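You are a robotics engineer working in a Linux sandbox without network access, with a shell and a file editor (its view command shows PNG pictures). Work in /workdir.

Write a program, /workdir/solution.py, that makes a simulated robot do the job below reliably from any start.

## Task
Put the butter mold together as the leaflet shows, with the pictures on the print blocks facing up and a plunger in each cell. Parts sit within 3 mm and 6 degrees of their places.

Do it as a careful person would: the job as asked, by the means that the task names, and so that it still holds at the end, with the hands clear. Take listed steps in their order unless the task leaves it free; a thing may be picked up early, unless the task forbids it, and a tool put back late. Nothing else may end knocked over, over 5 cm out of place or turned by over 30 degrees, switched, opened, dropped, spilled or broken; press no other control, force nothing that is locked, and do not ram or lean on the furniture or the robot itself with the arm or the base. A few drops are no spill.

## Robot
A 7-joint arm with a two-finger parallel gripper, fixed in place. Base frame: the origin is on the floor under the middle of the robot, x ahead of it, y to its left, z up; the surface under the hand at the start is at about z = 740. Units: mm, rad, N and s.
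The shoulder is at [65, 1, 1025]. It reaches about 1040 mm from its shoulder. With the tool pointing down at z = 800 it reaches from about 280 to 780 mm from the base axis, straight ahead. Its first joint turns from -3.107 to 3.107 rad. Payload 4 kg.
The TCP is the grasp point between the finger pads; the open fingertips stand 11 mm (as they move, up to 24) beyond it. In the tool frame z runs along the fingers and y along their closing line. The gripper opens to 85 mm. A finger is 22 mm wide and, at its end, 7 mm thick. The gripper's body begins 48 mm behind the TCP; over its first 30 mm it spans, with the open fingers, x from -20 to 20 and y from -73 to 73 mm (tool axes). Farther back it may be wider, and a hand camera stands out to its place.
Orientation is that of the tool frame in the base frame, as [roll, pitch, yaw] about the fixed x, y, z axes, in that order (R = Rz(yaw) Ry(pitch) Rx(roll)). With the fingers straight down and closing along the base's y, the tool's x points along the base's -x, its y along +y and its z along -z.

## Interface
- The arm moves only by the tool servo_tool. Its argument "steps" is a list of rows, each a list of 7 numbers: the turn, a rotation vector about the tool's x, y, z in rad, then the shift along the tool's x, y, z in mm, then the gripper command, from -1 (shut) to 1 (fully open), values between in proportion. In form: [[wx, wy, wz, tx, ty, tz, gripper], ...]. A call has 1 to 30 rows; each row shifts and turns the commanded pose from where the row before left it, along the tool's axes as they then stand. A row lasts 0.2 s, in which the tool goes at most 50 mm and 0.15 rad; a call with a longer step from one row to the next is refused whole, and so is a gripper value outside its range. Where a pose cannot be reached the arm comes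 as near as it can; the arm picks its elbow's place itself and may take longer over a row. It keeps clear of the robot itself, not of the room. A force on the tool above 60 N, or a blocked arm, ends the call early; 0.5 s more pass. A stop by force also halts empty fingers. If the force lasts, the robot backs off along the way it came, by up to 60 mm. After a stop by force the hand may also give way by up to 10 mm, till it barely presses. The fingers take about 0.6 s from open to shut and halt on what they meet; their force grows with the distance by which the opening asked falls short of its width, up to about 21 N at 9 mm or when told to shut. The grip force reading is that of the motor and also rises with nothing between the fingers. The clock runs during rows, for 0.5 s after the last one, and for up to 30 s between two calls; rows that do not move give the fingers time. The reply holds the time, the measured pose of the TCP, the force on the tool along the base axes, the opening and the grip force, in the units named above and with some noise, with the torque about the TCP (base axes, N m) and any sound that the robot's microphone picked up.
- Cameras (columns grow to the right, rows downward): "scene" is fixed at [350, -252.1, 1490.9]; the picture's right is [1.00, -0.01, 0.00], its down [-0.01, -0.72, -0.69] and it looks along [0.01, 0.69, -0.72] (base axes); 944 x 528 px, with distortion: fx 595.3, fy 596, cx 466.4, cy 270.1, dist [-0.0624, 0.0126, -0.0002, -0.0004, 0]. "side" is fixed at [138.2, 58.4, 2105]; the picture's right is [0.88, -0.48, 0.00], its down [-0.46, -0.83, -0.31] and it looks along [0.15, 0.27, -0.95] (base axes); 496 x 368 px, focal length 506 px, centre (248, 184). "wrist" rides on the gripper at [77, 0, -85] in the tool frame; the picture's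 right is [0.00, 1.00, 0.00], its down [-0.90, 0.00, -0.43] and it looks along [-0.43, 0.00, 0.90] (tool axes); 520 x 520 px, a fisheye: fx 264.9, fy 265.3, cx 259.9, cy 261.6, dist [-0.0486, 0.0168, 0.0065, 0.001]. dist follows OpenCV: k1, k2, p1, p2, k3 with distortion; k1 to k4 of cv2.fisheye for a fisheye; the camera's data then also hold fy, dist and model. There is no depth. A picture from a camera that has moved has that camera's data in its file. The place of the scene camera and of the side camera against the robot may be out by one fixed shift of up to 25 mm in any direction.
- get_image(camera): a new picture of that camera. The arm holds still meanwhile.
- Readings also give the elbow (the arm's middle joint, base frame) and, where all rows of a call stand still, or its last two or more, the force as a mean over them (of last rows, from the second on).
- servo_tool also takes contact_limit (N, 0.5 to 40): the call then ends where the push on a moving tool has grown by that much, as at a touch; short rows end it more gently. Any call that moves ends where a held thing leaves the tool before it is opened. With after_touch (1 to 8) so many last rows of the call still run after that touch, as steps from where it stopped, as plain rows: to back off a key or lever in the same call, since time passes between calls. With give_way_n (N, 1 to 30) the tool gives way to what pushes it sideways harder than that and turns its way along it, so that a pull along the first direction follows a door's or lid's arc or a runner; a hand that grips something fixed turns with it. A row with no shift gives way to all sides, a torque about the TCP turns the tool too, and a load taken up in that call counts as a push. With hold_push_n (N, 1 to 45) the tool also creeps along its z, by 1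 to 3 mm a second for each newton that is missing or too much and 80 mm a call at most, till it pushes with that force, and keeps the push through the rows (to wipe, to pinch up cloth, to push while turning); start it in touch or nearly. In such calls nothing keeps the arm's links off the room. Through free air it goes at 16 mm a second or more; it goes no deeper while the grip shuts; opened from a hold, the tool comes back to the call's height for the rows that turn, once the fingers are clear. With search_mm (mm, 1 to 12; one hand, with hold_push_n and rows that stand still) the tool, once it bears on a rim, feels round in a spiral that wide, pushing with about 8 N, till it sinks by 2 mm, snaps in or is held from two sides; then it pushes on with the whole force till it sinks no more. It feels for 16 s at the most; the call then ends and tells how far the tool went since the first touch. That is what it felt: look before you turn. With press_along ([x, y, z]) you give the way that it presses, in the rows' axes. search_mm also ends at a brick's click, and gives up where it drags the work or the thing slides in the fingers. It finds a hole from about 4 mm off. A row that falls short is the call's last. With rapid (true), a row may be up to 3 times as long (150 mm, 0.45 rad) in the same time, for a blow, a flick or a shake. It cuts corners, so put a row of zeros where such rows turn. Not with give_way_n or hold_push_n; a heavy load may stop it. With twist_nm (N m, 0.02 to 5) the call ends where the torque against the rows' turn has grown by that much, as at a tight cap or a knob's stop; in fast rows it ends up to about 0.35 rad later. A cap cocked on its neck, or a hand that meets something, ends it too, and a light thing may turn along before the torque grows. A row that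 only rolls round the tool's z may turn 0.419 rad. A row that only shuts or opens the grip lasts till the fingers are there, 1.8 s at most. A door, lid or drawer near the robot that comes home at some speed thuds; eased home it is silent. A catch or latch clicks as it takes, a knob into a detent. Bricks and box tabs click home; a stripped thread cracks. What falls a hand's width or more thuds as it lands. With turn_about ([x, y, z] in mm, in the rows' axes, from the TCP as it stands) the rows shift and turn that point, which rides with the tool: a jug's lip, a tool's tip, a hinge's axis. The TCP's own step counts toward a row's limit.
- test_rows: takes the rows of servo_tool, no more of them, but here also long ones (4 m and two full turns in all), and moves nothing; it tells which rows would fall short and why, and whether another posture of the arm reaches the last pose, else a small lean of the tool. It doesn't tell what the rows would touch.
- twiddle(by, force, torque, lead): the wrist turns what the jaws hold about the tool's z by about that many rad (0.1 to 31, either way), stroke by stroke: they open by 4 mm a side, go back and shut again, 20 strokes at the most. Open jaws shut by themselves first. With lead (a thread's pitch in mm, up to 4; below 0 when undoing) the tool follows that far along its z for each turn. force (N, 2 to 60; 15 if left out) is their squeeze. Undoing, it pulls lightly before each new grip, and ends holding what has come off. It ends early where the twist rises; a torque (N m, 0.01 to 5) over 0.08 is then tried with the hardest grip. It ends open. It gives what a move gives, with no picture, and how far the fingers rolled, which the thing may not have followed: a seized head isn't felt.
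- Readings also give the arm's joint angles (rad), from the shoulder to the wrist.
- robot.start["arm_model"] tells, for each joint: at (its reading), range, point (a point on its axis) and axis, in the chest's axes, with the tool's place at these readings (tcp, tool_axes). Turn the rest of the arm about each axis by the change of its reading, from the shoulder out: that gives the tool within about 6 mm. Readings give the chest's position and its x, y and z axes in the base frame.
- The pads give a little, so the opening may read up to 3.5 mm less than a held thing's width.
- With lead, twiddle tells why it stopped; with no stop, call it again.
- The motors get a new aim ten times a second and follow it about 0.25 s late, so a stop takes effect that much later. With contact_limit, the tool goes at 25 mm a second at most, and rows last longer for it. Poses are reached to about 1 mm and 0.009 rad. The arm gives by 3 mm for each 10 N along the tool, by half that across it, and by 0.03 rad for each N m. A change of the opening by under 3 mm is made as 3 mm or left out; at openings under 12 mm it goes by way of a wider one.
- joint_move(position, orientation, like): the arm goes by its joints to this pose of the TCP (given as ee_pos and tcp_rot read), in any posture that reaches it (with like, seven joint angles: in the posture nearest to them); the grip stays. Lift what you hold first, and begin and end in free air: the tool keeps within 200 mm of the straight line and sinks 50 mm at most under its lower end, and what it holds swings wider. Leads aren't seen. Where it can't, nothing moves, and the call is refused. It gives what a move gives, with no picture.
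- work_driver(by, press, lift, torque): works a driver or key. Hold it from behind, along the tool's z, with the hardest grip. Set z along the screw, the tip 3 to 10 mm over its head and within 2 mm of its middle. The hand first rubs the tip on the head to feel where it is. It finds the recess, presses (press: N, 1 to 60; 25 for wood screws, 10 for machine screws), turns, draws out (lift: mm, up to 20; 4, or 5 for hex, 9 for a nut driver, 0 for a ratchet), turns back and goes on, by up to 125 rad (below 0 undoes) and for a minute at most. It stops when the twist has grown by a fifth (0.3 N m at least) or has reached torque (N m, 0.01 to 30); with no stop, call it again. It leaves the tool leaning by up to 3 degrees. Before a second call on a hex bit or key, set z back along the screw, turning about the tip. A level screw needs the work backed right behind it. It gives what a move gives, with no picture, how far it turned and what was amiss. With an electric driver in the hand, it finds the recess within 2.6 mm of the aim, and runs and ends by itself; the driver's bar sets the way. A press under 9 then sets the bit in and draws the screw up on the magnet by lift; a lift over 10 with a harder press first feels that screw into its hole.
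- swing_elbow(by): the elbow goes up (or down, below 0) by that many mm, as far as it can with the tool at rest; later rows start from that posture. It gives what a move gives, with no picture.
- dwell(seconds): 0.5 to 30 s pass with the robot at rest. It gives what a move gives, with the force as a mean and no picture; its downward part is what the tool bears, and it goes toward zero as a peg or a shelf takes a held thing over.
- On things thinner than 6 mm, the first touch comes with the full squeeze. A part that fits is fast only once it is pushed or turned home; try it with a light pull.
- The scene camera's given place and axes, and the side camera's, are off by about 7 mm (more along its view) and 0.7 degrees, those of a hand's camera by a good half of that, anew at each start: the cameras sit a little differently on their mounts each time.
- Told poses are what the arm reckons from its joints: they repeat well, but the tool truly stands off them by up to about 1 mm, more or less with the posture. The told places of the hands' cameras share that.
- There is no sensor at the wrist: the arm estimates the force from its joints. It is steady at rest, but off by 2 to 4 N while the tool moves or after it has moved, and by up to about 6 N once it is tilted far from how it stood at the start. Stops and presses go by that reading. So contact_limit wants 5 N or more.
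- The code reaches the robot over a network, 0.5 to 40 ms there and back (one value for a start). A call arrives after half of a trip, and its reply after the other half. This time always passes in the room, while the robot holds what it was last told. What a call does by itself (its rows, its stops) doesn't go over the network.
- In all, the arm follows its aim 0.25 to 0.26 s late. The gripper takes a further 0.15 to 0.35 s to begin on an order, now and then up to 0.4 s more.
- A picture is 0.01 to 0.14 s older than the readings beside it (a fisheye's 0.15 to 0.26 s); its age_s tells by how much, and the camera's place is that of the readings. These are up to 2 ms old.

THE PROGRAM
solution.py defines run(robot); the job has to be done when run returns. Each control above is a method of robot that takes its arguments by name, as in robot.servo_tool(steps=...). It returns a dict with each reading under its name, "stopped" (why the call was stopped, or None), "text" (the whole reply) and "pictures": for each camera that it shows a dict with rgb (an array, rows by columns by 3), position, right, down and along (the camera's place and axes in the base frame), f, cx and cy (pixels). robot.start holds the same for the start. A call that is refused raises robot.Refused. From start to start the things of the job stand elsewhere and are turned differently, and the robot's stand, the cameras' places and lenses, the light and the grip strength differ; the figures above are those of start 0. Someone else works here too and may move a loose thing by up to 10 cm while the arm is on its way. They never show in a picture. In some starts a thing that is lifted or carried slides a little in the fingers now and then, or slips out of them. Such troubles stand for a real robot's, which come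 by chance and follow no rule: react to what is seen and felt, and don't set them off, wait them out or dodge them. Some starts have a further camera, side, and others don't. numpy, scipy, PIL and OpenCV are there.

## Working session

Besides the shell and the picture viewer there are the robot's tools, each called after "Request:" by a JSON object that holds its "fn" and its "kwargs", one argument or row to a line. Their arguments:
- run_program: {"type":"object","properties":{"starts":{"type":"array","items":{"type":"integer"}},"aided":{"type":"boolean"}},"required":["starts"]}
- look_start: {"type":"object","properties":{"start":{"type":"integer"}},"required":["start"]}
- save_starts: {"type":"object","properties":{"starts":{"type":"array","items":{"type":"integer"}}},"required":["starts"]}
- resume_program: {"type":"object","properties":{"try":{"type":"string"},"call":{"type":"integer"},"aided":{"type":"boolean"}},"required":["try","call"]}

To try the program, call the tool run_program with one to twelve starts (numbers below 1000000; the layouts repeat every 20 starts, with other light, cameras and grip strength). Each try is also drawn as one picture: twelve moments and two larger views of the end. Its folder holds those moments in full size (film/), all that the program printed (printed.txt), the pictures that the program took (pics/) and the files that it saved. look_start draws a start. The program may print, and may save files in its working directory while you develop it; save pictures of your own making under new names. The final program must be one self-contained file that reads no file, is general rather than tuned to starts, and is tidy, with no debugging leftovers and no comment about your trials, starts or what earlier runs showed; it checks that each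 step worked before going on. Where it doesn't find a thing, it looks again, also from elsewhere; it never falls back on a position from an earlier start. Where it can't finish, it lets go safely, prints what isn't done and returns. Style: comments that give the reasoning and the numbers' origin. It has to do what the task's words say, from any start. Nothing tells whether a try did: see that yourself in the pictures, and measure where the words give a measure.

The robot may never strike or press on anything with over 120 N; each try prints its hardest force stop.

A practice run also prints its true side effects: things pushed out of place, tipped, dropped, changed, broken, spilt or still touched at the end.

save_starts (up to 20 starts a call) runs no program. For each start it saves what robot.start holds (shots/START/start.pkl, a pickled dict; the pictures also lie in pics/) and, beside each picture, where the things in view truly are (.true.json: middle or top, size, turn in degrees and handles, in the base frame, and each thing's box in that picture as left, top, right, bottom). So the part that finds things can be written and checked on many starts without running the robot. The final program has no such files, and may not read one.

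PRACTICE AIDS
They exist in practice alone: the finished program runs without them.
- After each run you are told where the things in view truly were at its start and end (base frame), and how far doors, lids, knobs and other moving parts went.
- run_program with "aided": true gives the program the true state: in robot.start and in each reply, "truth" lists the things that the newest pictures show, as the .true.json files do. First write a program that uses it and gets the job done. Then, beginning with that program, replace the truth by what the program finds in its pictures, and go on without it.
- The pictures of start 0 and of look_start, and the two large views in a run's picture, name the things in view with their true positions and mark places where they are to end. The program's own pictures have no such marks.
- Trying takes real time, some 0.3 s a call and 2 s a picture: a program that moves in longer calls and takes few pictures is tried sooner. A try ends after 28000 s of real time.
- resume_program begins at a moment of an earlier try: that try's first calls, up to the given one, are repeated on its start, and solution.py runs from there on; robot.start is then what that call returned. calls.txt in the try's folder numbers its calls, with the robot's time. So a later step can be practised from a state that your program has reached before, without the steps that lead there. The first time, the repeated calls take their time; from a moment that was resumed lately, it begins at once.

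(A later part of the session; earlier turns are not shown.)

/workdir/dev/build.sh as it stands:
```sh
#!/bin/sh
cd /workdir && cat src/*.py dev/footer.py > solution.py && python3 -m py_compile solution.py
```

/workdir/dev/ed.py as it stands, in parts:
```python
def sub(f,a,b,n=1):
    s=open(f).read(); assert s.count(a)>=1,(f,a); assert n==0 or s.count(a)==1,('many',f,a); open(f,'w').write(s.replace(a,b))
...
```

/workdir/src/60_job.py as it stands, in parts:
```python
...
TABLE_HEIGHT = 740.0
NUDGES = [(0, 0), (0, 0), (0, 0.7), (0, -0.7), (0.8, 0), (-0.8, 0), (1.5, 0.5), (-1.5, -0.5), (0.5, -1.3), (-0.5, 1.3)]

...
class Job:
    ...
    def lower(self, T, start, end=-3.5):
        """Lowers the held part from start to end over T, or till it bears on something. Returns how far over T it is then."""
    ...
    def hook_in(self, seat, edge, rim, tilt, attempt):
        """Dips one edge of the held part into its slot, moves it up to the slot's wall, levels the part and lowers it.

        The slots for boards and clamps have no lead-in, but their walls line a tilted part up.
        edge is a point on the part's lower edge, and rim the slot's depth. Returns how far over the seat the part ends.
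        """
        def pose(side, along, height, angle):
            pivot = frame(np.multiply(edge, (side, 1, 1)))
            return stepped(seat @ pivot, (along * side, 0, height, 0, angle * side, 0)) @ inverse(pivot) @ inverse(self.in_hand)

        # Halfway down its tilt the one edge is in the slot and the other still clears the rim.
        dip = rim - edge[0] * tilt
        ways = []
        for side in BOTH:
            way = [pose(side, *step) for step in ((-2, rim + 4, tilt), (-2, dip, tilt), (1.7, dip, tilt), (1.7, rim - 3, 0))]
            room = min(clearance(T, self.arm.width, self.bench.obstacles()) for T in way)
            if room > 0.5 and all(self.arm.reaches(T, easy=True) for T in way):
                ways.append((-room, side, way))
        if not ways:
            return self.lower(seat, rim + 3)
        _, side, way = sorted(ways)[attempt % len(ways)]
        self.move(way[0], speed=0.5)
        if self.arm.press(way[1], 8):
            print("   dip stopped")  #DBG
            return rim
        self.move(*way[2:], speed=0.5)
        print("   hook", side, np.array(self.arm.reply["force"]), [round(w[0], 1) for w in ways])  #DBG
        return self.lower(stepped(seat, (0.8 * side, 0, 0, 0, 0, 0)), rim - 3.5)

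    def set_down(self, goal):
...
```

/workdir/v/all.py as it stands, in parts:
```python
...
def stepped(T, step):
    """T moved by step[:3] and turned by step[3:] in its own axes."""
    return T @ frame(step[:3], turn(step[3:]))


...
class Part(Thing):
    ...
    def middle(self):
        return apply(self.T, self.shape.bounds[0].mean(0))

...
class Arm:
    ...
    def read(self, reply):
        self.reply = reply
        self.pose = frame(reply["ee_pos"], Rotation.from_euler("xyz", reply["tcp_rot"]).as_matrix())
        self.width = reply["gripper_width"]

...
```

```bash
cd /workdir && cat src/25_parts.py src/30_arm.py
```

```text
# ---------------------------------------------------------------- the parts
# Sizes were measured by laying the edges onto close pictures from several sides.

BOTH = (-1, 1)
PITCH = 54.0
GROOVES = PITCH * np.arange(-2, 3)
CELLS = PITCH * (np.arange(4) - 1.5)

BASE = Shape("base", [box(-158, 158, -58, 58, 0, 14), box(-146.6, 146.6, -21.4, 21.4, 14, 19.1)]
             + [box(-158, 158, s * 34.6, s * 58, 14, 24) for s in BOTH]
             + [box(s * 146.6, s * 158, -34.6, 34.6, 14, 24) for s in BOTH]
             + [box(s * 103.1, s * 146.6, -21.4, 21.4, 19.1, 24) for s in BOTH]
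             + [box(x - 4.8, x + 4.8, -21.4, 21.4, 19.1, 24) for x in GROOVES[1:-1]], spacing=4)
BOARD = Shape("board", [box(-123.3, 123.3, -6.05, 1.1, 0, 62.2)]
              + [box(x - 21.7, x + 21.7, 1.1, 6.05, 0, 62.2) for x in CELLS]
              + [box(s * 113.2, s * 123.3, 1.1, 6.05, 0, 62.2) for s in BOTH]
              + [box(s * 123.3, s * 138.2, -6.05, 6.05, 0, 56.1) for s in BOTH]
              + [box(s * 138.2, s * 145.9, -6.05, 6.05, 0, 62.2) for s in BOTH], spacing=3, rounding=0.85)
DIVIDER = Shape("divider", [box(-5.05, 5.05, -26.4, 26.4, 0, 66.3)], spacing=2, rounding=2.3)
BLOCK = Shape("block", [box(-21.1, 21.1, -21.1, 21.1, 0, 20)], rounding=1.0, border=18.35)
CLAMP = Shape("clamp", [box(-7, 7, -43.5, 43.5, 22.5, 34.2)] + [box(-7, 7, s * 34.5, s * 43.5, 0, 22.5) for s in BOTH],
              peg=(6.85, 34.2, 53.3), spacing=2, rounding=1.0)
PLUNGER = Shape("plunger", [box(-20.8, 20.8, -20.8, 20.8, 0, 13.7)], peg=(7.93, 13.7, 71), rounding=0.6)

# The leaflet is a stiff sheet that leans back by 0.52 rad; its lower edge is what the search looks for.
SHEET = Shape("leaflet", [box(-212, 212, 0, 1, 0, 308)], spacing=8)
SHEET_FOOT = Shape("leaflet", [box(-212, 212, 0, 30, 0, 1)], spacing=50)
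SHEET_ROOM = Shape("leaflet", [box(-217, 217, -6, 150, -4, 318)], spacing=4)
SHEET_LEAN = 0.52
TABLE = Shape("table", [box(-2000, 2000, -2000, 2000, -50, 0)], spacing=1000)
TRAY_FLOOR = 4.0


def tray_shape(length, width):
    x, y = length / 2 + 1, width / 2 + 1
    return Shape("tray", [box(-x, x, -y, y, 0, TRAY_FLOOR)] + [box(-x, x, s * y, s * (y - 8), 0, 12) for s in BOTH]
                 + [box(s * x, s * (x - 8), -y, y, 0, 12) for s in BOTH], spacing=4)


# The strips on the green tray between which boards and dividers stand.
BOARD_HOLDER = Shape("holder", [box(a * 88, a * 112, b * 7, b * 11.3, 0, 12) for a in BOTH for b in BOTH], spacing=4)
DIVIDER_HOLDER = Shape("holder", [box(s * 6, s * 10.3, -20, 20, 0, 12) for s in BOTH], spacing=4)

LEANS = (0, 0.15, 0.3, 0.45, 0.6, -0.15, -0.3)
QUARTERS = np.pi / 2 * np.arange(4)
ALL_ROUND = np.pi / 8 * np.arange(16)


class Grip:
    """One way to hold a part, in the part's frame.

    tool is the hand's pose; pads is a frame amid the held faces, with y along the closing line
    and z along the peg if that is what is held; cost is 0 for a firm hold and 1 for none.
    """

    def __init__(self, shape, tool, pads, width, on_peg, cost=0.0):
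        self.shape, self.tool, self.pads, self.width, self.on_peg, self.cost = shape, tool, pads, width, on_peg, cost

    @property
    def grips(self):
        """A single grip serves as an Approach with no choice."""
        return [self]

    def drawn_back(self, T):
        """The hand's pose straight behind its hold of the part at T, with the fingertips 28 mm clear of it."""
        tool, points, tip = T @ self.tool, apply(T, self.shape.skin), fingertip(self.width)
        behind = tip - apply(inverse(tool), points)[:, 2].min()
        above = points[:, 2].max() - apply(tool, [(x, 0, tip) for x in (-11, 11)])[:, 2].min()
        return tool @ frame((0, 0, -28 - min(behind, above / max(-tool[2, 2], 0.1))))

    def keeps(self, width):
        """Whether this opening shows a hold. It reads up to 3.5 mm low, and a block held by its corners may turn square."""
        return 0.65 * self.width < width < self.width + 2.5

    def fits(self):
        """Whether the hand gets there and shuts without touching the rest of the part."""
        part = Thing(self.shape, np.eye(4))
        return all(Thing(hand_shape(int(self.width + room)), self.tool @ frame((0, 0, -back))).gap(part) > 0.8
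                   for room, back in ((3, 0), (12, 0), (12, 15)))


class Approach:
    """One attitude of the hand at a handle, for parts that lie fallen or far off."""

    PAD = np.array([(x, 0, z) for x in np.arange(-10, 11, 2) for z in np.arange(-29, 0, 2)])

    def __init__(self, shape, handle, heading, lean):
        self.shape, (self.face, self.half, self.width, self.on_peg) = shape, handle
        self.hand = hand_pose((0, 0, 0), heading, lean)
        self.tool = self.face @ self.hand @ frame((0, 0, -fingertip(self.width)))

    def grips(self):
        """Its holds, the firmest first. Each point of PAD stands for 4 mm2; 40 mm2 carry these light parts."""
        grips = []
        for aside, depth in itertools.product(np.arange(-25, 26, 5), np.arange(-33, 22, 1.5)):
            points = apply(self.hand, self.PAD + (aside, 0, depth))
            points = points[(np.abs(points[:, ::2]) < self.half).all(1)]
            if len(points) >= 10:
                cost = 0.7 * max(1 - len(points) / 70, 0) ** 2 + 0.005 * np.linalg.norm(points.mean(0))
                grips.append(Grip(self.shape, self.tool @ frame((aside, 0, depth)), self.face @ frame(points.mean(0)),
                                  self.width, self.on_peg, cost))
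        return sorted(grips, key=lambda grip: grip.cost)


def sides(corners):
    """The handles on a box: for each pair of sides that the fingers span, its frame, half sizes and width."""
    low, high = np.array(corners, float)
    axes = (np.eye(3), turn((0, 0, np.pi / 2)), turn((np.pi / 2, 0, 0)))
    sizes = [np.abs(R.T @ (high - low)) for R in axes]
    return [(frame((low + high) / 2, R), size[::2] / 2, size[1], False) for R, size in zip(axes, sizes) if size[1] < 70]


def ridges(radius, foot, top, heading=0.0):
    """The handles on a peg or on two opposite upright edges. The pads touch along a line, which counts as 8 mm wide."""
    return [(flat(0, 0, (foot + top) / 2, heading + quarter), np.array([4, (top - foot) / 2]), 2 * radius, True)
            for quarter in QUARTERS[:2]]


class Kind:
    """How a kind of part is found, held and put in.

    stuff, level: the colour and height of the face that is searched for; period: the turn after
    which the part looks the same; width: what the fingers close on; tips: the fingertips' height
    over the part's underside; headings: the turns of the hand against the part that give a hold;
    seats: the part's places on the base; entry: how far above its seat it can first touch the mold;
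    snag: the least height at which it can catch; handles: where else it can be held in need;
    rests: the ways it can lie on the table, as turns from upright, listed by how many handlings from upright they are.
    """

    def __init__(self, shape, stuff, level, period, width, tips, headings, seats, entry, snag, handles, rests):
        self.shape, self.name, self.stuff, self.level, self.period = shape, shape.name, stuff, level, period
        self.seats, self.entry, self.snag = seats, entry, snag
        self.rests = [[turn(np.pi / 2 * np.array(quarters)) for quarters in stage] for stage in [[(0, 0, 0)]] + rests]
        self.approaches = [Approach(shape, *choice)
                           for choice in itertools.product(handles, QUARTERS[::2], np.pi / 12 * np.arange(24))]
        self.turns = [flat(0, 0, 0, yaw) for yaw in np.arange(0, 6.28, period)]
        self.grips = []
        depth = (shape.height - tips) / 2
        for heading, lean in itertools.product(headings, LEANS):
            # The pads meet the part halfway up the held stretch. A lean dips one corner of the 22 mm wide fingers.
            pads = flat(0, 0, tips + depth * np.cos(lean) + 11 * abs(np.sin(lean)), heading)
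            tool = hand_pose(pads[:3, 3], heading, lean) @ frame((0, 0, depth - fingertip(width)))
            self.grips.append(Grip(shape, tool, pads, width, bool(shape.peg)))
            self.grips[-1].fits = True


# The leaflet's steps 2 to 6, in its order. The fingertips end 3 mm over the base (blocks), over the
# dividers (plungers) and just over the clamp's bar.
BLOCKS = Kind(BLOCK, "light wood", level=20, period=np.pi / 2, width=42, tips=7.5, headings=QUARTERS,
              seats=[flat(x, 0, 19.1) for x in CELLS], entry=5, snag=4,
              handles=sides(BLOCK.boxes[0]) + ridges(29.8, 0, 20, np.pi / 4),
              rests=[[(1, 0, 0), (-1, 0, 0), (0, 1, 0), (0, -1, 0)], [(2, 0, 0)]])
# No finger gets under a board that lies flat, so it is stood on its end first.
BOARDS = Kind(BOARD, "light wood", level=62, period=2 * np.pi, width=12, tips=34, headings=QUARTERS[::2],
              seats=[flat(0, -28, 14), flat(0, 28, 14, np.pi)], entry=25, snag=4.5,
              handles=sides(box(-45, 45, -6.05, 6.05, 0, 62.2)),
              rests=[[(0, 1, 0), (0, -1, 0)], [(1, 0, 0), (-1, 0, 0), (2, 0, 0)]])
DIVIDERS = Kind(DIVIDER, "dark wood", level=66, period=np.pi, width=10, tips=42, headings=QUARTERS[1::2],
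                seats=[flat(x, 0, 24) for x in GROOVES], entry=52, snag=15, handles=sides(DIVIDER.boxes[0]),
                rests=[[(1, 0, 0), (-1, 0, 0), (0, 1, 0), (0, -1, 0)]])
DIVIDERS.rests[0].append(turn((np.pi, 0, 0)))
CLAMPS = Kind(CLAMP, "dark wood", level=34, period=np.pi, width=14, tips=35.5, headings=ALL_ROUND,
              seats=[flat(s * 130.75, 0, 47.6) for s in BOTH], entry=28, snag=4,
              handles=ridges(*CLAMP.peg) + [handle for b in CLAMP.boxes for handle in sides(b)],
              rests=[[(0, 1, 0), (0, -1, 0)]])
# A plunger lies on an edge of its foot and the end of its peg, 1.14 quarter turns from upright.
PLUNGERS = Kind(PLUNGER, "light wood", level=13.5, period=np.pi / 2, width=16, tips=53.5, headings=ALL_ROUND,
                seats=[flat(x, 0, 39.1) for x in CELLS], entry=51, snag=15,
                handles=ridges(*PLUNGER.peg) + ridges(*PLUNGER.peg, np.pi / 4) + sides(PLUNGER.boxes[0]),
                rests=[[(1.14, 0, 0), (-1.14, 0, 0), (0, 1.14, 0), (0, -1.14, 0)]])
STEPS = (BLOCKS, BOARDS, DIVIDERS, CLAMPS, PLUNGERS)


class Part(Thing):
    """A loose part, or with seat (an index into its kind's seats) one that is in the mold."""

    def __init__(self, kind, T):
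        # A divider is the same either way up.
        super().__init__(kind.shape, DIVIDER.flipped(T, 0) if kind is DIVIDERS and T[2, 2] < 0 else T)
        self.kind, self.seat, self.checked = kind, None, False

    @property
    def middle(self):
        return apply(self.T, self.shape.bounds[0].mean(0))

    @property
    def level(self):
        return tilt_of(self.T) < 1e-6


# ---------------------------------------------------------------- the arm

class Arm:
    """Moves the tool to poses in the base frame and keeps the newest readings."""

    def __init__(self, robot):
        self.robot = robot
        self.read(robot.start)
        self.aim = self.pose
        self.grip = 1.0
        model = robot.start["arm_model"]
        points = np.array(model["point"]) + robot.start["chest position"]
        self.shoulder = np.array([points[0, 0], points[0, 1], points[1, 2]])
        self.upper = np.linalg.norm(points[3] - points[1])
        self.fore = np.linalg.norm(points[5] - points[3])
        self.hand = np.linalg.norm(np.array(model["tcp"]) - model["point"][5])

    def read(self, reply):
        self.reply = reply
        self.pose = frame(reply["ee_pos"], Rotation.from_euler("xyz", reply["tcp_rot"]).as_matrix())
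        self.width = reply["gripper_width"]

    def bearing(self, p):
        return np.arctan2(p[1] - self.shoulder[1], p[0] - self.shoulder[0])

    def joints(self, T):
        """The joint angles for T with the elbow straight up, or None beyond the reach."""
        wrist = T[:3, 3] - self.hand * T[:3, 2]
        way = wrist - self.shoulder
        far = np.linalg.norm(way)
        bend = (far ** 2 - self.upper ** 2 - self.fore ** 2) / (2 * self.upper * self.fore)
        if abs(bend) > 1:
            return None
        q1, q4 = self.bearing(wrist), np.arccos(bend)
        q2 = np.arccos(way[2] / far) - np.arctan2(self.fore * np.sin(q4), self.upper + self.fore * bend)
        M = (turn((0, 0, q1)) @ turn((0, q2 + q4, 0))).T @ T[:3, :3]
        q5, q6 = np.arctan2(M[1, 2], M[0, 2]), np.arccos(np.clip(M[2, 2], -1, 1))
        q7 = wrap(np.pi - np.arctan2(M[2, 1], -M[2, 0]))
        return np.array([q1, q2, 0, q4, -q5, q6, q7])

    def reaches(self, T, easy=False):
        """Within reach, and clear of the stretched elbow, the straight wrist and the wrist's stop.

        The wrist also keeps away from the first joint's axis, near which the shoulder can flip over.
        easy allows a little more, for poses that the arm only passes.
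        """
        q, more = self.joints(T), 0.08 * easy
        return (q is not None and 0.45 - more < q[3] < 2.4 and 0.2 - more < q[5] < 1.95
                and abs(q[4]) < 1.3 + more and abs(q[6]) < 2.85 + more
                and np.linalg.norm((T[:3, 3] - self.hand * T[:3, 2] - self.shoulder)[:2]) > 240 * (1 - more))

    def wrist(self, T):
        """The hand's heading against the arm's bearing."""
        return wrap(np.arctan2(T[0, 1], -T[1, 1]) - self.bearing(T[:3, 3]))

    def path(self, start, goal, speed=1.0):
        """Poses a row apart along a straight line, eased at both ends.

        The wrist turns the way round that does not cross its stop, which lies where the
        camera points at the robot.
        """
        swing = self.wrist(goal) - self.wrist(start) + wrap(self.bearing(goal[:3, 3]) - self.bearing(start[:3, 3]))
        lean = rotvec_of((turn((0, 0, swing)) @ start[:3, :3]).T @ goal[:3, :3])
        shift = goal[:3, 3] - start[:3, 3]
        # The easing peaks at 1.5 times the mean step; a row takes 50 mm and 0.15 rad at most.
        rows = max(np.linalg.norm(shift) / 32, (abs(swing) + np.linalg.norm(lean)) / 0.095)
        s = np.linspace(0, 1, int(rows / speed) + 2)[1:]
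        return [frame(start[:3, 3] + u * shift, turn((0, 0, u * swing)) @ start[:3, :3] @ turn(u * lean))
                for u in s * s * (3 - 2 * s)]

    def follow(self, poses, **options):
        """Runs through the poses, one a row. Returns why it stopped early, or None."""
        for done in range(0, len(poses), 30):
            rows, start = [], self.aim
            for T in poses[done:done + 30]:
                step = inverse(self.aim) @ T
                rows.append([float(v) for v in (*rotvec_of(step[:3, :3]), *step[:3, 3], self.grip)])
                self.aim = T
            self.read(self.robot.servo_tool(steps=rows, **options))
            stop = self.reply["stopped"]
            if stop and "row's line" in stop:
                line = (self.aim - start)[:3, 3]
                share = (self.pose - start)[:3, 3] @ line / max(line @ line, 1e-9)
                self.aim = stepped(start, share * parts_of(inverse(start) @ self.aim))
                return stop
            if stop or np.linalg.norm((self.pose - self.aim)[:3, 3]) > 5:
                self.aim = self.pose
                return stop or "fell short"
        return None

    def move(self, *goals, speed=1.0):
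        """Goes through the goals and rests for two rows, so that a picture shows the end pose."""
        poses = [self.aim]
        for goal in goals:
            poses += self.path(poses[-1], goal, speed)
        stop = self.follow(poses[1:] + poses[-1:] * 2)
        # The motors land within 0.6 mm and 0.0055 rad of their aim; any more means that the aim has drifted.
        shift, swing = (self.pose - self.aim)[:3, 3], rotvec_of(self.pose[:3, :3] @ self.aim[:3, :3].T)
        self.aim = frame(self.aim[:3, 3] + shift - np.clip(shift, -0.6, 0.6),
                         turn(swing - np.clip(swing, -0.0055, 0.0055)) @ self.aim[:3, :3])
        return stop

    def press(self, goal, limit):
        """Goes slowly straight to goal, or until the push has grown by limit. Returns why it stopped, or None."""
        rows = int(np.linalg.norm(goal[:3, 3] - self.aim[:3, 3]) / 3) + 1
        step = parts_of(inverse(self.aim) @ goal)
        poses = [stepped(self.aim, step * u) for u in np.linspace(0, 1, rows + 1)[1:]]
        return self.follow(poses + poses[-1:], contact_limit=limit)

    def rub(self, offsets, push):
        """Pushes down with a steady force while going through these sideways offsets (30 at most)."""
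        down = [float(v) for v in -self.aim[2, :3]]
        self.follow([shifted(self.aim, offset) for offset in offsets], hold_push_n=push, press_along=down)
        # The aim has crept along, and lies 0.3 mm deeper than the tool for each newton.
        self.aim = shifted(self.aim, (self.pose[2, 3] - 0.3 * push - self.aim[2, 3]) * UP)

    def set_opening(self, width):
        grip = float(np.clip(width / 42.5 - 1, -1, 1))
        if grip != self.grip:
            self.grip = grip
            self.follow([self.aim])

    def raise_elbow(self):
        """The elbow drifts aside as the hand turns. Returns whether the arm is back in the posture that plans count on."""
        if abs(self.reply["joint angles"][2]) > 0.4:
            self.read(self.robot.swing_elbow(by=300))
        planned = self.joints(self.pose)
        return planned is None or np.abs(planned - self.reply["joint angles"]).max() < 1.5

    def unfold(self, T):
        """Goes to T by the joints, into the posture with the elbow up; along a straight line if that is refused."""
        try:
            self.read(self.robot.joint_move(
                position=[float(v) for v in T[:3, 3]],
                orientation=[float(v) for v in Rotation.from_matrix(T[:3, :3]).as_euler("xyz")],
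                like=[float(v) for v in self.joints(T)]))
            self.aim = self.pose if self.reply["stopped"] else T
        except self.robot.Refused:
            self.move(T)
```

```bash
cd /workdir && cat src/50_plan.py dev/footer.py
```

```text
# ---------------------------------------------------------------- planning

def clearance(tool, opening, obstacles, load=None):
    """How near the hand, and the load (a thing posed in the tool's frame), come to the obstacles."""
    bodies = [Thing(hand_shape(int(round(opening))), tool)] + ([Thing(load.shape, tool @ load.T)] if load else [])
    return min(body.gap(obstacle) for body in bodies for obstacle in obstacles)


# The fingers open this much wider than the part to take it and to let it go.
PICK_ROOM, RELEASE_ROOM = 12, 7
# A part waits this far over its entry while the hand looks, and that much higher for the look before.
HOVER, LOOK_STEP = 10, 22


def strain(arm, tool):
    """How awkward the arm's posture is, or None where it can't take it."""
    if not arm.reaches(tool):
        return None
    q = arm.joints(tool)
    lean = np.arccos(min(-tool[2, 2], 1))
    lean = 0.5 * lean + 2 * max(lean - 0.8, 0) ** 2 + 0.1 * (tool[2, 0] < -0.1)
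    return lean + max(0.7 - q[3], 0) + 2 * max(0.45 - q[5], 0) + max(abs(q[6]) - 2.4, 0) + max(abs(q[4]) - 0.8, 0)


def tightness(arm, grip, T, room, rise, obstacles):
    """The cost of how near the hand comes to things at the part's pose T, or None where that is not safe.

    The open hand comes or goes along its own axis, and the shut one straight up or down by rise.
    """
    hold = T @ grip.tool
    if clearance(hold, grip.width + room, obstacles) < 1.2:
        return None
    back = grip.drawn_back(T)
    if not (arm.reaches(back) and arm.reaches(shifted(hold, (rise + 15) * UP))):
        return None
    poses = [(shifted(hold, u * (back - hold)[:3, 3]), grip.width + room) for u in (0, 0.25, 0.6, 1)]
    poses += [(shifted(hold, u * rise * UP), grip.width) for u in (0, 0.4, 1)]
    least = 25.0
    for pose, opening in poses:
        least = min(least, clearance(pose, opening, obstacles))
        if least < 1.2:
            return None
    return 0.15 * max(2.5 - least, 0)


class Goal:
    """A pose to put a part in: a seat, with its index and the part's turn in it, or else a free spot."""

    def __init__(self, T, seat=None, turned=None, cost=0.0):
        self.T, self.seat, self.turned, self.cost = T, seat, turned, cost


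def transfers(arm, bench, part, approaches, goals):
    """Yields the ways to take the part to one of the goals as (cost, part, grip, goal), the best first.

    The hand holds the part in the same way at both ends. The goals have to share their tilt.
    """
    obstacles = bench.obstacles(but=[part])

    def firmest(approach):
        """The first of its grips that there is room for, with the cost of taking the part so."""
        ends = [(part.T, bench.table), (goals[0].T, apply(goals[0].T, part.shape.skin)[:, 2].min())]
        corners = np.array([corner for b in hand_boxes(approach.width) for corner in itertools.product(*b.T)])
        for grip in approach.grips:
            if all(apply(T @ grip.tool, corners)[:, 2].min() > floor + 1.2 for T, floor in ends):
                cost = tightness(arm, grip, part.T, PICK_ROOM, 20, obstacles)
                if cost is not None and grip.fits:
                    return grip, cost + grip.cost + bench.failures_near(part.T @ grip.tool)
        return None, None

    # The cheap tests come first, and each further one can only raise a choice's cost.
    choices, order, picks = [], itertools.count(), {}
    for approach in approaches if goals else []:
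        start = part.T @ approach.tool
        to_take = strain(arm, start) if max(start[2, 2], (goals[0].T @ approach.tool)[2, 2]) < -0.25 else None
        for goal in goals if to_take is not None else []:
            end = goal.T @ approach.tool
            to_put = strain(arm, end)
            if to_put is not None:
                cost = goal.cost + to_take + to_put + 0.03 * abs(arm.wrist(end) - arm.wrist(start))
                heapq.heappush(choices, (cost, next(order), "pick", approach, goal))
    while choices:
        cost, _, test, hold, goal = heapq.heappop(choices)
        if test == "pick":
            if hold not in picks:
                picks[hold] = firmest(hold)
            (hold, more), test = picks[hold], "put"
        elif test == "put":
            rise = HOVER + (0 if goal.seat is None else part.kind.entry)
            more, test = tightness(arm, hold, goal.T, RELEASE_ROOM, rise, obstacles), None
        else:
            yield cost, part, hold, goal
            continue
        if more is not None:
            heapq.heappush(choices, (cost + more, next(order), test, hold, goal))


def free_spots(arm, bench, part, rest):
    """Goals where the part, turned by rest from upright, can be set down: for each yaw the nearest few at an easy reach."""
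    shape = part.shape
    middle = shape.bounds[0].mean(0)
    outline = apply(frame(R=rest), shape.skin - middle)
    others = [thing for thing in bench.obstacles(but=[part])[1:] if thing not in bench.trays]
    taken = cKDTree(np.vstack([apply(thing.T, thing.shape.skin)[:, :2] for thing in others]))
    line = np.arange(-500, 500, 20)
    spots = bench.base.T[:2, 3] + np.array(list(itertools.product(line, line)))
    costs = (np.abs(np.linalg.norm(spots - arm.shoulder[:2], axis=1) - 520) / 400
             + np.linalg.norm(spots - part.middle[:2], axis=1) / 1000
             + np.maximum(90 - taken.query(spots)[0], 0) / 200)
    spots, costs = spots[np.argsort(costs)[:1200]], np.sort(costs)
    goals = []
    for yaw in ALL_ROUND:
        footprints = spots[:, None] + apply(flat(0, 0, 0, yaw), outline[::len(outline) // 30])[:, :2]
        floors, found = bench.floors_under(footprints), []
        for i in np.nonzero((floors > 0) & (taken.query(footprints)[0].min(1) > 20))[0]:
            if len(found) < 4 and all(np.linalg.norm(spots[i] - spots[j]) > 70 for j in found):
                T = flat(*spots[i], floors[i] - outline[:, 2].min(), yaw) @ frame(-rest @ middle, rest)
                if min(Thing(shape, T).gap(other) for other in others) > 15:
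                    found.append(i)
                    goals.append(Goal(T, cost=costs[i]))
    return goals


def seat_goals(bench, part):
    """Goals for the part's free seats, but for those that a loose part lies in the way of."""
    kind = part.kind
    loose = [other for other in bench.parts if other.seat is None and other is not part]
    goals = []
    for index in bench.free_seats(kind):
        seat = bench.seat_pose(kind, index)
        if all(Thing(kind.shape, shifted(seat, h * UP)).gap(other) > 0 for other in loose for h in range(0, kind.entry + 20, 10)):
            goals += [Goal(seat @ turned, index, turned) for turned in kind.turns]
    return goals


def has_routes(arm, bench, part, grip, goal):
    """Whether the empty hand gets to the part, and the full one to the goal."""
    rise = HOVER + LOOK_STEP + (0 if goal.seat is None else part.kind.entry)
    lifted, over = (shifted(T @ grip.tool, h * UP) for T, h in ((part.T, bench.lift_needed(part) or 30), (goal.T, rise)))
    return (plan_route(arm, arm.aim, grip.drawn_back(part.T), grip.width + PICK_ROOM, bench.obstacles())
            and plan_route(arm, lifted, over, grip.width, bench.obstacles(but=[part]), Thing(part.shape, inverse(grip.tool))))


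def plan_seating(arm, bench, parts):
    """The best (part, grip, goal) that puts one of the parts into a seat, or None."""
    ways = heapq.merge(*(transfers(arm, bench, part, part.kind.grips, seat_goals(bench, part)) for part in parts),
                       key=lambda way: way[0])
    return next((way[1:] for way in itertools.islice(ways, 8) if has_routes(arm, bench, *way[1:])), None)


def plan_relay(arm, bench, part, stages, leads_on):
    """The best (part, grip, goal) that sets the part down in a rest of one of these stages, or None.

    leads_on(stage) is asked with the part at the goal, and says whether that is of any use.
    """
    kind = part.kind
    for stage in stages:
        ways = heapq.merge(*(transfers(arm, bench, part, kind.grips + kind.approaches, free_spots(arm, bench, part, rest))
                             for rest in kind.rests[stage]), key=lambda way: way[0])
        tried = []
        for _, _, grip, goal in ways:
            # A goal that is turned much like one that failed would most likely fail too.
            if not any(np.linalg.norm(parts_of(inverse(T) @ goal.T)[3:]) < 0.5 for T in tried):
                tried.append(goal.T)
                if has_routes(arm, bench, part, grip, goal) and supposing(part, goal.T, lambda: leads_on(stage)):
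                    return part, grip, goal
            if len(tried) == 8:
                break
    return None


def supposing(part, T, question):
    """The answer to a question with the part at T."""
    was, part.T = part.T, Part(part.kind, T).T
    answer = question()
    part.T = was
    return answer


def plan_step(arm, bench, part, stages=None):
    """The first of the handlings that get the part into a seat, each in a rest nearer to upright; or None."""
    stages = len(part.kind.rests) if stages is None else stages
    return (plan_seating(arm, bench, [part])
            or plan_relay(arm, bench, part, range(stages), lambda stage: plan_step(arm, bench, part, stage)))


def plan_drag(arm, bench, part):
    """The shut hand's pose on a flat part, and a shift that brings the part nearer and into the open; or None."""
    obstacles = bench.obstacles(but=[part])
    points = apply(part.T, part.shape.skin)
    top = np.r_[apply(part.T, part.shape.boxes[0].mean(0))[:2], points[:, 2].max()]
    if np.ptp(points[:, 2]) > 25:
        return None
    bearing = arm.bearing(top)
    shifts = []
    for angle, far in itertools.product(ALL_ROUND, (40, 70, 100)):
        shift = far * np.array([np.cos(angle), np.sin(angle), 0])
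        way = [Thing(part.shape, shifted(part.T, u * shift + 2 * UP)) for u in np.linspace(0.2, 1, 5)]
        if np.cos(angle - bearing) < 0.2 and all(step.gap(obstacle) > 1 for step in way for obstacle in obstacles):
            room = min(way[-1].gap(thing, 80) for thing in bench.screens(but=[part]))
            shifts.append((max(np.linalg.norm((top + shift - arm.shoulder)[:2]), 650) - room + 0.1 * far, shift))
    corners = np.array([(x, y, fingertip(0)) for x in (-11, 11) for y in (-7, 7)])
    tools = []
    for lean, aside, heading in itertools.product((0, 0.25, 0.5, 0.75), (0, -0.5, 0.5), ALL_ROUND):
        tilt = turn(lean * np.array([np.sin(bearing + aside), -np.cos(bearing + aside), 0]))
        R = tilt @ hand_pose(top, heading)[:3, :3]
        lowest = min(corners @ R.T, key=lambda corner: corner[2]) if lean else R @ corners.mean(0)
        tools.append(frame(top - lowest, R))
    tools = sorted((tool for tool in tools if arm.reaches(tool)), key=lambda tool: strain(arm, tool))
    for (_, shift), tool in itertools.product(sorted(shifts, key=lambda s: s[0])[:6], tools):
        poses = [shifted(tool, u * shift + h * UP) for u, h in ((0, 0), (0, 25), (0.5, 0), (1, 0), (1, 25))]
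        if all(arm.reaches(T) and clearance(T, 0, obstacles) > 5 for T in poses):
            return tool, shift
    return None


def plan_route(arm, start, goal, opening, obstacles, load=None):
    """Waypoints from start to goal, as low as is safe, or None.

    The hand rises, crosses and comes down. Where the leaflet or the reach is in the way of that,
    it first draws back towards the robot.
    """
    def drawn_back(T, by):
        bearing = arm.bearing(T[:3, 3])
        return shifted(T, -by * np.array([np.cos(bearing), np.sin(bearing), 0]))

    def safe(a, b, margin):
        poses = arm.path(a, b, speed=0.5)
        poses = poses[len(poses) // 2:] + poses[:len(poses) // 2]
        return (all(arm.reaches(T, easy=True) for T in poses)
                and all(clearance(T, opening, obstacles, load) >= margin for T in poses))

    rooms = [min(clearance(T, opening, obstacles, load) - 1, 9) for T in (start, goal)]
    if safe(start, goal, 15):
        return [goal]
    lowest = max(start[2, 3], goal[2, 3])
    tries = itertools.product((0, 15, 30, 50, 75, 110, 160, 230), *[(0, 50, 110, 190)] * 2)
    checked = {}
    for lift, *backs in sorted(tries, key=lambda t: t[0] + 0.4 * (t[1] + t[2])):
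        legs = []
        for end, (T, back) in enumerate(zip((start, goal), backs)):
            top = shifted(T, (lowest + lift - T[2, 3]) * UP)
            if (end, lift, back) not in checked:
                far = drawn_back(top, back)
                ways = [[top, far], [far]] + [[shifted(T, h * UP), far] for h in (25, 60)] if back else [[top]]
                checked[end, lift, back] = next(
                    (way for way in ways if all(safe(a, b, rooms[end]) for a, b in zip([T] + way, way))), None)
            legs.append(checked[end, lift, back])
        if legs[0] and legs[1] and safe(legs[0][-1], legs[1][-1], 9):
            return legs[0] + legs[1][::-1] + [goal]
    return None


# ======== development only: record every call; for rehearsing the recovery, let chosen parts fall
import pickle as _pk, time as _tm, traceback as _tb, random as _rnd
_run = run
INJECT = {}
#INJECT#
class _Rec:
    def __init__(s, r):
        s._r = r; s.start = r.start; s.Refused = r.Refused; s.log = [("start", {}, s._pack(r.start))]
        s.drop = False; s.width = 85; s.rnd = _rnd.Random(int(1000 * sum(r.start["joint angles"]) + sum(r.start["ee_pos"])) + INJECT.get("seed", 0))
    def _pack(s, o):
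        o = dict(o)
        if o.get("pictures"):
            o["pictures"] = {c: {**p, "rgb": cv2.imencode(".png", p["rgb"])[1]} for c, p in o["pictures"].items()}
        return o
    def __getattr__(s, n):
        f = getattr(s._r, n)
        def g(**k):
            if n == "servo_tool" and s.drop and len(k["steps"]) > 8:
                s.drop = False; rows = [list(r) for r in k["steps"]]
                cut = s.rnd.randint(*INJECT.get("rows", (2, 14))); cut = min(cut, len(rows) - 5); rows = rows[:cut + 4]
                for r in rows[cut:]: r[6] = min(1, (s.width + 9) / 42.5 - 1)
                f(steps=rows); o = dict(f(steps=[[0, 0, 0, 0, 0, 0, -1]])); o["stopped"] = "the held thing left the tool"
                print("INJECT at row", cut)
            else: o = f(**k)
            s.width = o.get("gripper_width", s.width)
            s.log.append((n, k, s._pack(o))); return o
        return g
_take = Job.take
def _take2(job, part, grip):
    if part.kind.name == INJECT.get("until"): raise SystemExit
    _take(job, part, grip)
    name = part.kind.name
    if INJECT.get(name, 0) > 0 and part.level and REC.rnd.random() < INJECT.get("p", 1):
        INJECT[name] -= 1; REC.drop = True
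Job.take = _take2
def _state(job):
    b = job.bench
    return dict(call=len(REC.log) - 1, mount=job.mount, table=b.table, colour=b.colour, base=b.base.T.copy(), leaflet=b.leaflet.T, trays=[(t.T, 2 * t.shape.half - 2) for t in b.trays],
      holders=[(h.shape is BOARD_HOLDER, h.T) for h in b.holders], parts=[(p.kind.name, p.T.copy(), p.seat) for p in b.parts], not_bare=b.not_bare.data)
CASES = []; STATES = []
def _saver(name):
    f = getattr(Job, name)
    def g(job, *a):
        if not job.held:
            c = _state(job); c.update(time=job.arm.reply["time"], aim=job.arm.aim, grip=job.arm.grip, what=name, arg=a[0] if name == "search" else None, checked=[p.checked for p in job.bench.parts], failures=list(job.bench.failures), start={k: REC.start[k] for k in ("arm_model", "chest position")})
            STATES.append(c)
        return f(job, *a)
    setattr(Job, name, g)
for _n in ("advance", "inspect", "search"): _saver(_n)
def _resume(rec):
    import glob
    c = [dict(c, run=f.split("/")[-2][:3]) for f in sorted(glob.glob("/workdir/runs/*/states.pkl")) for c in _pk.load(open(f, "rb")) if abs(c["time"] - rec.start["time"]) < 25 and np.linalg.norm(c["aim"][:3, 3] - rec.start["ee_pos"]) < 3]
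    c = min(c, key=lambda c: np.linalg.norm(c["aim"][:3, 3] - rec.start["ee_pos"]) + 9 * (c["run"] != INJECT.get("run", c["run"]))); print("resume", c["run"], c["call"], c["what"])
    rec.start = {**c["start"], **rec.start}; job = Job(rec); b = job.bench; job.mount = c["mount"]; job.arm.aim = c["aim"]; job.arm.grip = c["grip"]
    b.table = c["table"]; b.colour = c["colour"]; b.base = Thing(BASE, c["base"]); b.leaflet = Thing(SHEET, c["leaflet"]); b.failures = c["failures"]
    b.trays = [Thing(tray_shape(*z), T) for T, z in c["trays"]]; b.holders = [Thing(BOARD_HOLDER if k else DIVIDER_HOLDER, T) for k, T in c["holders"]]; b.not_bare = cKDTree(c["not_bare"])
    for (n, T, seat), ch in zip(c["parts"], c["checked"]):
        p = Part({k.name: k for k in STEPS}[n], T); p.seat = seat; p.checked = ch; b.parts.append(p)
    job.find_bench = lambda: None
    job.find_all_parts = lambda: job.search(c["arg"]) if c["what"] == "search" else None
    globals()["Job"] = lambda robot: job

_explore = Job.explore
def _explore2(job, views, centre):
    c = _state(job); c["centre"] = centre; c["views"] = [v.call for v in views]; CASES.append(c)
    _explore(job, views, centre); c["after"] = [(p.kind.name, p.T.copy(), p.seat) for p in job.bench.parts]
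Job.explore = _explore2
_look = Job.look
def _look2(job):
    v = _look(job); v.call = len(REC.log) - 1; return v
Job.look = _look2
REC = None
def run(robot):
    global REC
    REC = _Rec(robot); t = _tm.time(); c = _tm.process_time()
    np.set_printoptions(precision=1, suppress=True, linewidth=200, legacy="1.25")
    import contextlib
    try:
        with open("dbg.txt", "w") as f, contextlib.redirect_stdout(f):
            if "arm_model" not in robot.start or robot.start["time"] > 1: _resume(REC)
            try: _run(REC)
            except SystemExit: pass
    finally:
        print("".join(l for l in open("dbg.txt") if not l.startswith(" ") and " call " not in l and not l.startswith(("base", "missing")))[-400:])
        _pk.dump(REC.log, open("log.pkl", "wb")); _pk.dump(CASES, open("cases.pkl", "wb")); _pk.dump(STATES, open("states.pkl", "wb"))
        open("time.txt", "w").write("%.0f s real, %.0f s cpu\n" % (_tm.time() - t, _tm.process_time() - c))
```

```bash
cd /workdir && cat dev/ed.py && python3 - <<'EOF'
exec(open('dev/ed.py').read())
f='src/60_job.py'
sub(f,"NUDGES = [(0, 0), (0, 0), (0, 0.7), (0, -0.7), (0.8, 0), (-0.8, 0), (1.5, 0.5), (-1.5, -0.5), (0.5, -1.3), (-0.5, 1.3)]",
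"NUDGES = [(0, 0), (0, 0), (0.8, 0), (-0.8, 0), (0, 0.7), (0, -0.7), (1.5, 0.5), (-1.5, -0.5), (0.5, -1.3), (-0.5, 1.3)]")
sub(f,"""        return self.lower(stepped(seat, (0.8 * side, 0, 0, 0, 0, 0)), rim - 3.5)
""","""        height = self.lower(stepped(seat, (0.8 * side, 0, 0, 0, 0, 0)), rim - 3.5)
        # Friction at the wall can halt a part that is in the slot, so that one is pressed once more in the middle.
        return self.lower(seat, height + 1) if 0.5 < height < rim - 2 else height
""")
EOF
sh dev/build.sh; cat src/40_bench.py
```

```text
def sub(f,a,b,n=1):
    s=open(f).read(); assert s.count(a)>=1,(f,a); assert n==0 or s.count(a)==1,('many',f,a); open(f,'w').write(s.replace(a,b))
def between(f,a,b,new):
    s=open(f).read(); i=s.index(a); j=s.index(b,i+1) if b else len(s); open(f,'w').write(s[:i]+new+s[j:])


# ---------------------------------------------------------------- what stands on the table

class Bench:
    """What is known of the things on the table, and how they are found in views."""

    def __init__(self, table):
        self.table, self.colour = table, None
        self.base = self.leaflet = self.not_bare = None
        self.trays, self.holders, self.parts, self.failures = [], [], [], []

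    def screens(self, but=()):
        """The things that can hide others from the camera."""
        return [thing for thing in [self.leaflet, self.base] + self.parts if thing and thing not in but]

    def obstacles(self, but=()):
        things = [Thing(TABLE, frame((0, 0, self.table))), self.base] + self.trays + self.holders + self.parts
        if self.leaflet:
            things.append(Thing(SHEET_ROOM, self.leaflet.T))
        return [thing for thing in things if thing and thing not in but]

    def loose(self, kind):
        return [part for part in self.parts if part.kind is kind and part.seat is None]

    def seated(self, kind):
        return {part.seat: part for part in self.parts if part.kind is kind and part.seat is not None}

    def free_seats(self, kind):
        return [index for index in range(len(kind.seats)) if index not in self.seated(kind)]

    def lay_out(self, views, centre, height, half, step, stuff):
        return Map(views, np.array([centre[0], centre[1], self.table + height]), half, step, stuff, self.colour)

    def learn_colour(self, views, centre):
        """The table's colour is the middle one of the greys in the work area."""
        line = np.linspace(-200, 200, 21)
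        points = np.array([(centre[0] + x, centre[1] + y, self.table) for x in line for y in line])
        colours = np.concatenate([view.sample(view.project(points)[None])[0][view.shows(points)] for view in views])
        spread = np.ptp(np.log(colours + 4), axis=1)
        self.colour = np.median(colours[spread <= max(0.25, np.quantile(spread, 0.4))], axis=0)

    def spot_base(self, views, centre):
        """The base's rough pose, or None. Its slots score over 0.6 and nothing else scores 0.5."""
        found = self.lay_out(views, centre, 24, 450, 3, "marble").matches(BASE, 24, np.arange(0, np.pi, 0.05), 1)
        return found[0][1] if found and found[0][0] > 0.5 else None

    def find_leaflet(self, views, centre, bearing):
        yaws = bearing - np.pi / 2 + np.arange(-1, 1, 0.035)
        fits = [fit(SHEET, T @ frame((0, 0, 3), turn((-SHEET_LEAN, 0, 0))), views, [self.base],
                    (8, 5, 1, 0.01, 0.003, 0.03), spreads=(6, 4, 3, 2, 1.5, 1))
                for _, T in self.lay_out(views, centre, 0, 500, 3, "paper").matches(SHEET_FOOT, 1, yaws, 3)]
        T, agreed = max(fits, key=lambda f: f[1], default=(None, 0))
        if agreed > 0.6:
            self.leaflet = Thing(SHEET, T)
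        return agreed > 0.6

    def find_trays(self, views, centre):
        """Each tray is the rectangle round the largest patch of its colour."""
        self.trays = []
        for stuff in ("green tray", "red tray"):
            laid = self.lay_out(views, centre, 8, 750, 4, stuff)
            mask = cv2.morphologyEx((laid.like > 0.4).astype(np.uint8), cv2.MORPH_OPEN, np.ones((2, 2)))
            count, labels, sizes, _ = cv2.connectedComponentsWithStats(cv2.dilate(mask, np.ones((9, 9))))
            if count > 1:
                patch = (labels == 1 + sizes[1:, cv2.CC_STAT_AREA].argmax()) & (mask > 0)
                middle, size, degrees = cv2.minAreaRect(laid.points[patch][:, :2].astype(np.float32))
                if min(size) > 100:
                    self.trays.append(Thing(tray_shape(*size), flat(*middle, self.table, np.radians(degrees))))
        return len(self.trays) == 2

    def find_bare_table(self, views, centre):
        """Keeps the points that aren't sure to be bare table: those of another colour, or beyond trays and leaflet."""
        laid = self.lay_out(views, centre, 0, 600, 5, "table")
        corners = np.vstack([apply(thing.T, thing.shape.points) for thing in self.trays + [self.leaflet]])
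        within = np.zeros(laid.like.shape, np.uint8)
        cv2.fillConvexPoly(within, cv2.convexHull(((corners - laid.points[0, 0])[:, :2] / laid.step).astype(np.int32)), 1)
        self.not_bare = cKDTree(laid.points[(laid.like < 0.7) | (within == 0)][:, :2])

    def floors_under(self, footprints):
        """For each row of points, the height of the tray or bare table under them all with 15 mm to spare, or 0."""
        floors = self.table * (self.not_bare.query(footprints)[0].min(1) > 15)
        for tray in self.trays:
            local = (footprints - tray.T[:2, 3]) @ tray.T[:2, :2]
            floors[(np.abs(local) < tray.shape.half - 23).all((1, 2))] = self.table + TRAY_FLOOR
        return floors

    def failures_near(self, tool):
        """How often a grip with the hand in about this pose has failed."""
        steps = [parts_of(inverse(T) @ tool) for T in self.failures]
        return sum(np.linalg.norm(step[:3]) < 20 and np.linalg.norm(step[3:]) < 0.35 for step in steps)

    def note_holders(self):
        self.holders = [Thing(BOARD_HOLDER if part.kind is BOARDS else DIVIDER_HOLDER, part.T)
                        for part in self.loose(BOARDS) + self.loose(DIVIDERS) if part.T[2, 3] > self.table + 2]

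    def missing(self, kind):
        return len(kind.seats) - sum(part.kind is kind for part in self.parts)

    def find_parts(self, views, centre, half):
        """Adds the missing parts that these views show."""
        # A plunger's foot passes for a block, but no block for a plunger: so plungers go first.
        for kind in (BOARDS, PLUNGERS, BLOCKS, DIVIDERS, CLAMPS):
            if not self.missing(kind):
                continue
            laid = self.lay_out(views, centre, kind.level + TRAY_FLOOR - 1, half, 2, kind.stuff)
            yaws = np.arange(0, min(kind.period, np.pi), min(0.11, 5 / kind.shape.half.max()))
            for score, T in laid.matches(kind.shape, kind.level, yaws, 14):
                if self.missing(kind) and score > 0.3:
                    self.try_part(kind, T, views)

    def try_part(self, kind, T, views):
        """Keeps a match as a part if it is not in another thing's place and all its edges are there."""
        shape, others = kind.shape, self.screens()
        if self.gap_of(shape, shifted(T, 9 * UP)) < -3:
            return
        fits = []
        for flip in np.arange(0, kind.period, np.pi):
            rough = snap(shape, stepped(T, (0, 0, 0, 0, 0, flip)), views, others, level_ranges(shape, 3))
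            fits.append(fit(shape, rough, views, others, (3, 3, 3, 0.03, 0.03, 0.05)))
        T, _ = max(fits, key=lambda f: f[1])
        print("   try", kind.name, T[:3, 3], round(evidence(shape, T, views, others), 2)) if VERBOSE else 0  #DBG
        if evidence(shape, T, views, others) > 0.6 and -2.5 < T[2, 3] - self.table < TRAY_FLOOR + 3.5:
            self.add(kind, T, views)

    def settle(self, shape, T, views, others):
        """The pose exactly level on the tray or table, if the views bear that out as well as T; or else T."""
        on_tray = any((np.abs(apply(inverse(tray.T), T[:3, 3])[:2]) < tray.shape.half).all() for tray in self.trays)
        floor = self.table + TRAY_FLOOR * on_tray
        if abs(T[2, 3] - floor) < 6 and tilt_of(T) < 0.1:
            # Far parts are seen from one side only, so their height is unsure along the sight line.
            sight = T[:3, 3] - np.mean([view.eye for view in views], axis=0)
            level = flat(*(T[:3, 3] + sight * (floor - T[2, 3]) / sight[2]), yaw_of(T))
            level, agreed = fit(shape, level, views, others, (3, 3, 1e-9, 1e-9, 1e-9, 0.05))
            if agreed > agreement(shape, T, views, others) - 0.04:
                return level
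        return T

    def seat_of(self, kind, T):
        """The seat that a part at T sits in, or None. The limits leave a margin to the task's 3 mm and 6 degrees."""
        for (index, seat), turned in itertools.product(enumerate(kind.seats), kind.turns):
            miss = inverse(self.base.T @ seat @ turned) @ T
            sunk = (apply(miss, kind.shape.skin) - kind.shape.skin)[:, 2]
            middle = kind.shape.bounds[0].mean(0)
            if (np.linalg.norm(apply(miss, middle) - middle) < 2.5 and np.abs(sunk).max() < 2.8
                    and np.linalg.norm(parts_of(miss)[3:]) < 0.085):
                return index
        return None

    def unchecked(self):
        """The first kind of which a part was put in since the mold was last looked over, or None."""
        return next((kind for kind in STEPS if not all(part.checked for part in self.seated(kind).values())), None)

    def check_seats(self, views):
        """Drops the parts that are not seen in their seats after all, and returns them. Seated ones show 65 % of their edges or more."""
        lost = []
        for part in [part for part in self.parts if part.seat is not None]:
            others = self.screens(but=[part])
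            T = snap(part.shape, part.T, views, others, (1.5, 1.5, 0, 0, 0, 0.05 * (part.kind is PLUNGERS)))
            T, _ = fit(part.shape, T, views, others, (1, 1, 1, 0.02, 0.02, 0.03))
            hits, total = support(part.shape, T, views, others)
            print("   check", part.kind.name, part.seat, parts_of(inverse(part.T) @ T) * MR, hits, total, self.seat_of(part.kind, T))  #DBG
            part.checked = True
            if hits < 0.55 * total - 20 or hits > 100 and self.seat_of(part.kind, T) is None:
                lost.append(part)
        self.parts = [part for part in self.parts if part not in lost]
        return lost

    def forget_moved(self, views, centre):
        """Drops the loose parts round a place that are no longer seen where they were."""
        for part in [part for part in self.parts if part.seat is None]:
            if np.linalg.norm((part.T[:3, 3] - centre)[:2]) < 200 + part.shape.half.max():
                others = self.screens(but=[part])
                T, _ = fit(part.shape, part.T, views, others, (2, 2, 1, 0.02, 0.02, 0.03))
                hits, total = support(part.shape, T, views, others)
                if hits > 0.7 * total + 30:
                    part.T = self.settle(part.shape, T, views, others)
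                elif hits < 0.62 * total - 50:
                    print("   forget", part.kind.name, part.T[:3, 3], hits, total)  #DBG
                    self.parts.remove(part)

    def hull(self, views, centre):
        laid = self.lay_out(views, centre, 0, 450, 5, "table")
        labels, _ = ndimage.label(laid.like > 0.7)
        top = np.vstack([laid.points[labels == 1 + np.bincount(labels.ravel(), minlength=2)[1:].argmax()]]
                        + [apply(tray.T, tray.shape.points) for tray in self.trays])
        # The tallest thing to be found is a plunger that stands on the dividers, 160 mm.
        return Hull(views, np.r_[centre[:2] - 220, self.table + 1], (440, 440, 165),
                    self.parts + self.holders + [self.leaflet], [self.obstacles()[0], self.base] + self.trays,
                    ConvexHull(top[:, :2]), self.colour)

    def find_fallen(self, views, centre):
        """Adds the missing parts that these views show, however they lie."""
        while any(self.missing(kind) for kind in STEPS):
            hull, others = self.hull(views, centre), self.screens()
            found = []
            for kind in filter(self.missing, STEPS):
                for T in self.guesses(kind, hull, views):
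                    T, _ = fit(kind.shape, T, views, others, (4, 4, 4, 0.15, 0.15, 0.15), spreads=(5, 4, 3, 2.5, 2, 1.5, 1))
                    print("      cand", kind.name, T[:3, 3], T[2, :3], support(kind.shape, T, views, others), round(evidence(kind.shape, T, views, others), 2), round(self.gap_of(kind.shape, T), 1)) if VERBOSE else 0  #DBG
                    if self.gap_of(kind.shape, T) > -9:
                        found.append((evidence(kind.shape, T, views, others), kind, T))
            sure, kind, T = max(found, key=lambda f: f[0], default=(0, None, None))
            if sure < 0.6:
                return
            self.add(kind, T, views)
            print("   fallen", kind.name, self.parts[-1].T[:3, 3], self.parts[-1].T[2, :3], round(sure, 2), self.parts[-1].level, self.parts[-1].seat)  #DBG

    def guesses(self, kind, hull, views):
        """Rough poses for a missing part: where it fits the hull, and in its free seats, where wood all round hides it from the hull."""
        for lump in hull.lumps:
            for T in hull.matches(kind.shape, lump, 2 if kind is BOARDS else 6):
                # The hull is too coarse to show a board's grooves and notches.
                yield from [T] + [BOARD.flipped(T, axis) for axis in range(3) if kind is BOARDS]
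        for index in self.free_seats(kind):
            T = shifted(self.seat_pose(kind, index), kind.entry / 2 * UP)
            yield snap(kind.shape, T, views, self.screens(), (1, 1, kind.entry / 2 + 1, 0, 0, 0))

    def gap_of(self, shape, T):
        return min(Thing(shape, T).gap(other) for other in self.obstacles())

    def add(self, kind, T, views):
        """Takes note of a part that was seen at T."""
        shape, others = kind.shape, self.screens()
        if kind is BLOCKS:
            # The picture darkens a third of its side's middle, the grain next to none of the other's.
            shares = [ink(shape, pose, views, others) for pose in (T, shape.flipped(T, 0))]
            print("   ink", shares) if VERBOSE else 0  #DBG
            top, bottom = (0.12 if share is None else share for share in shares)
            T = T if top >= bottom else shape.flipped(T, 0)
        part = Part(kind, T)
        part.T = self.settle(shape, part.T, views, others)
        part.seat = self.seat_of(kind, part.T)
        if kind is BLOCKS and abs(apply(inverse(self.base.T), part.middle)[1]) > 1:
            # A block that stands out further than this keeps a board from going in.
            part.seat = None
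        self.parts.append(part)

    def lift_needed(self, part):
        """How far the part has to rise to be clear of all else, or None if something lies on it."""
        others = self.obstacles(but=[part])
        for height in range(10, 120, 10):
            gap = min(Thing(part.shape, shifted(part.T, height * UP)).gap(other) for other in others)
            if gap < -4:
                return None
            if gap > 5 and height >= 20:
                return height
        return None

    def move_mold(self, T):
        """Takes the base to be at T, and the parts in it along with it."""
        for part in self.parts:
            if part.seat is not None:
                part.T = T @ inverse(self.base.T) @ part.T
        self.base.T = T

    def align(self, views, load=()):
        """Measures base and boards in these views, so that the arm's small errors there drop out.

        Returns whether the mold is where it was.
        """
        counts = np.zeros(2)
        for thing, doubt in [(self.base, 0.7)] + [(board, 0.4) for board in self.seated(BOARDS).values()]:
            others = self.screens(but=[thing]) + list(load)
            T, agreed = fit(thing.shape, thing.T, views, others, (doubt, doubt, 0.01, 1e-4, 1e-4, doubt / 200))
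            counts += support(thing.shape, T, views, others)
            print("   " + thing.shape.name, parts_of(inverse(thing.T) @ T) * MR, round(agreed, 2), counts)  #DBG
            if agreed > 0.5 and thing is self.base:
                self.move_mold(T)
            elif agreed > 0.5:
                thing.T = T
        return counts[0] >= 0.5 * counts[1]

    def find_mold(self, views):
        """Follows the mold if it has been moved."""
        was = self.base.T
        if not self.align(views):
            laid = self.lay_out(views, was[:3, 3], 24, 300, 3, "marble")
            for _, T in laid.matches(BASE, 24, yaw_of(was) + np.arange(-0.8, 0.8, 0.03), 4):
                self.move_mold(T)
                self.move_mold(snap(BASE, T, views, self.screens(but=[self.base]), level_ranges(BASE, 5)))
                if self.align(views):
                    return
            self.move_mold(was)

    def seat_pose(self, kind, index):
        """Where the part belongs. Each has under a millimetre of play, so it goes by the parts that guide it."""
        seat, boards = kind.seats[index], self.seated(BOARDS)
        if kind in (BLOCKS, BOARDS) or len(boards) < 2:
            return self.base.T @ seat
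        back = inverse(self.base.T)
        right, left = (apply(back @ boards[i].T, (s * seat[0, 3], 0, 0)) for i, s in enumerate((1, -1)))
        across = left - right
        return self.base.T @ flat(*((left + right) / 2)[:2], seat[2, 3], np.arctan2(-across[0], across[1]))
```

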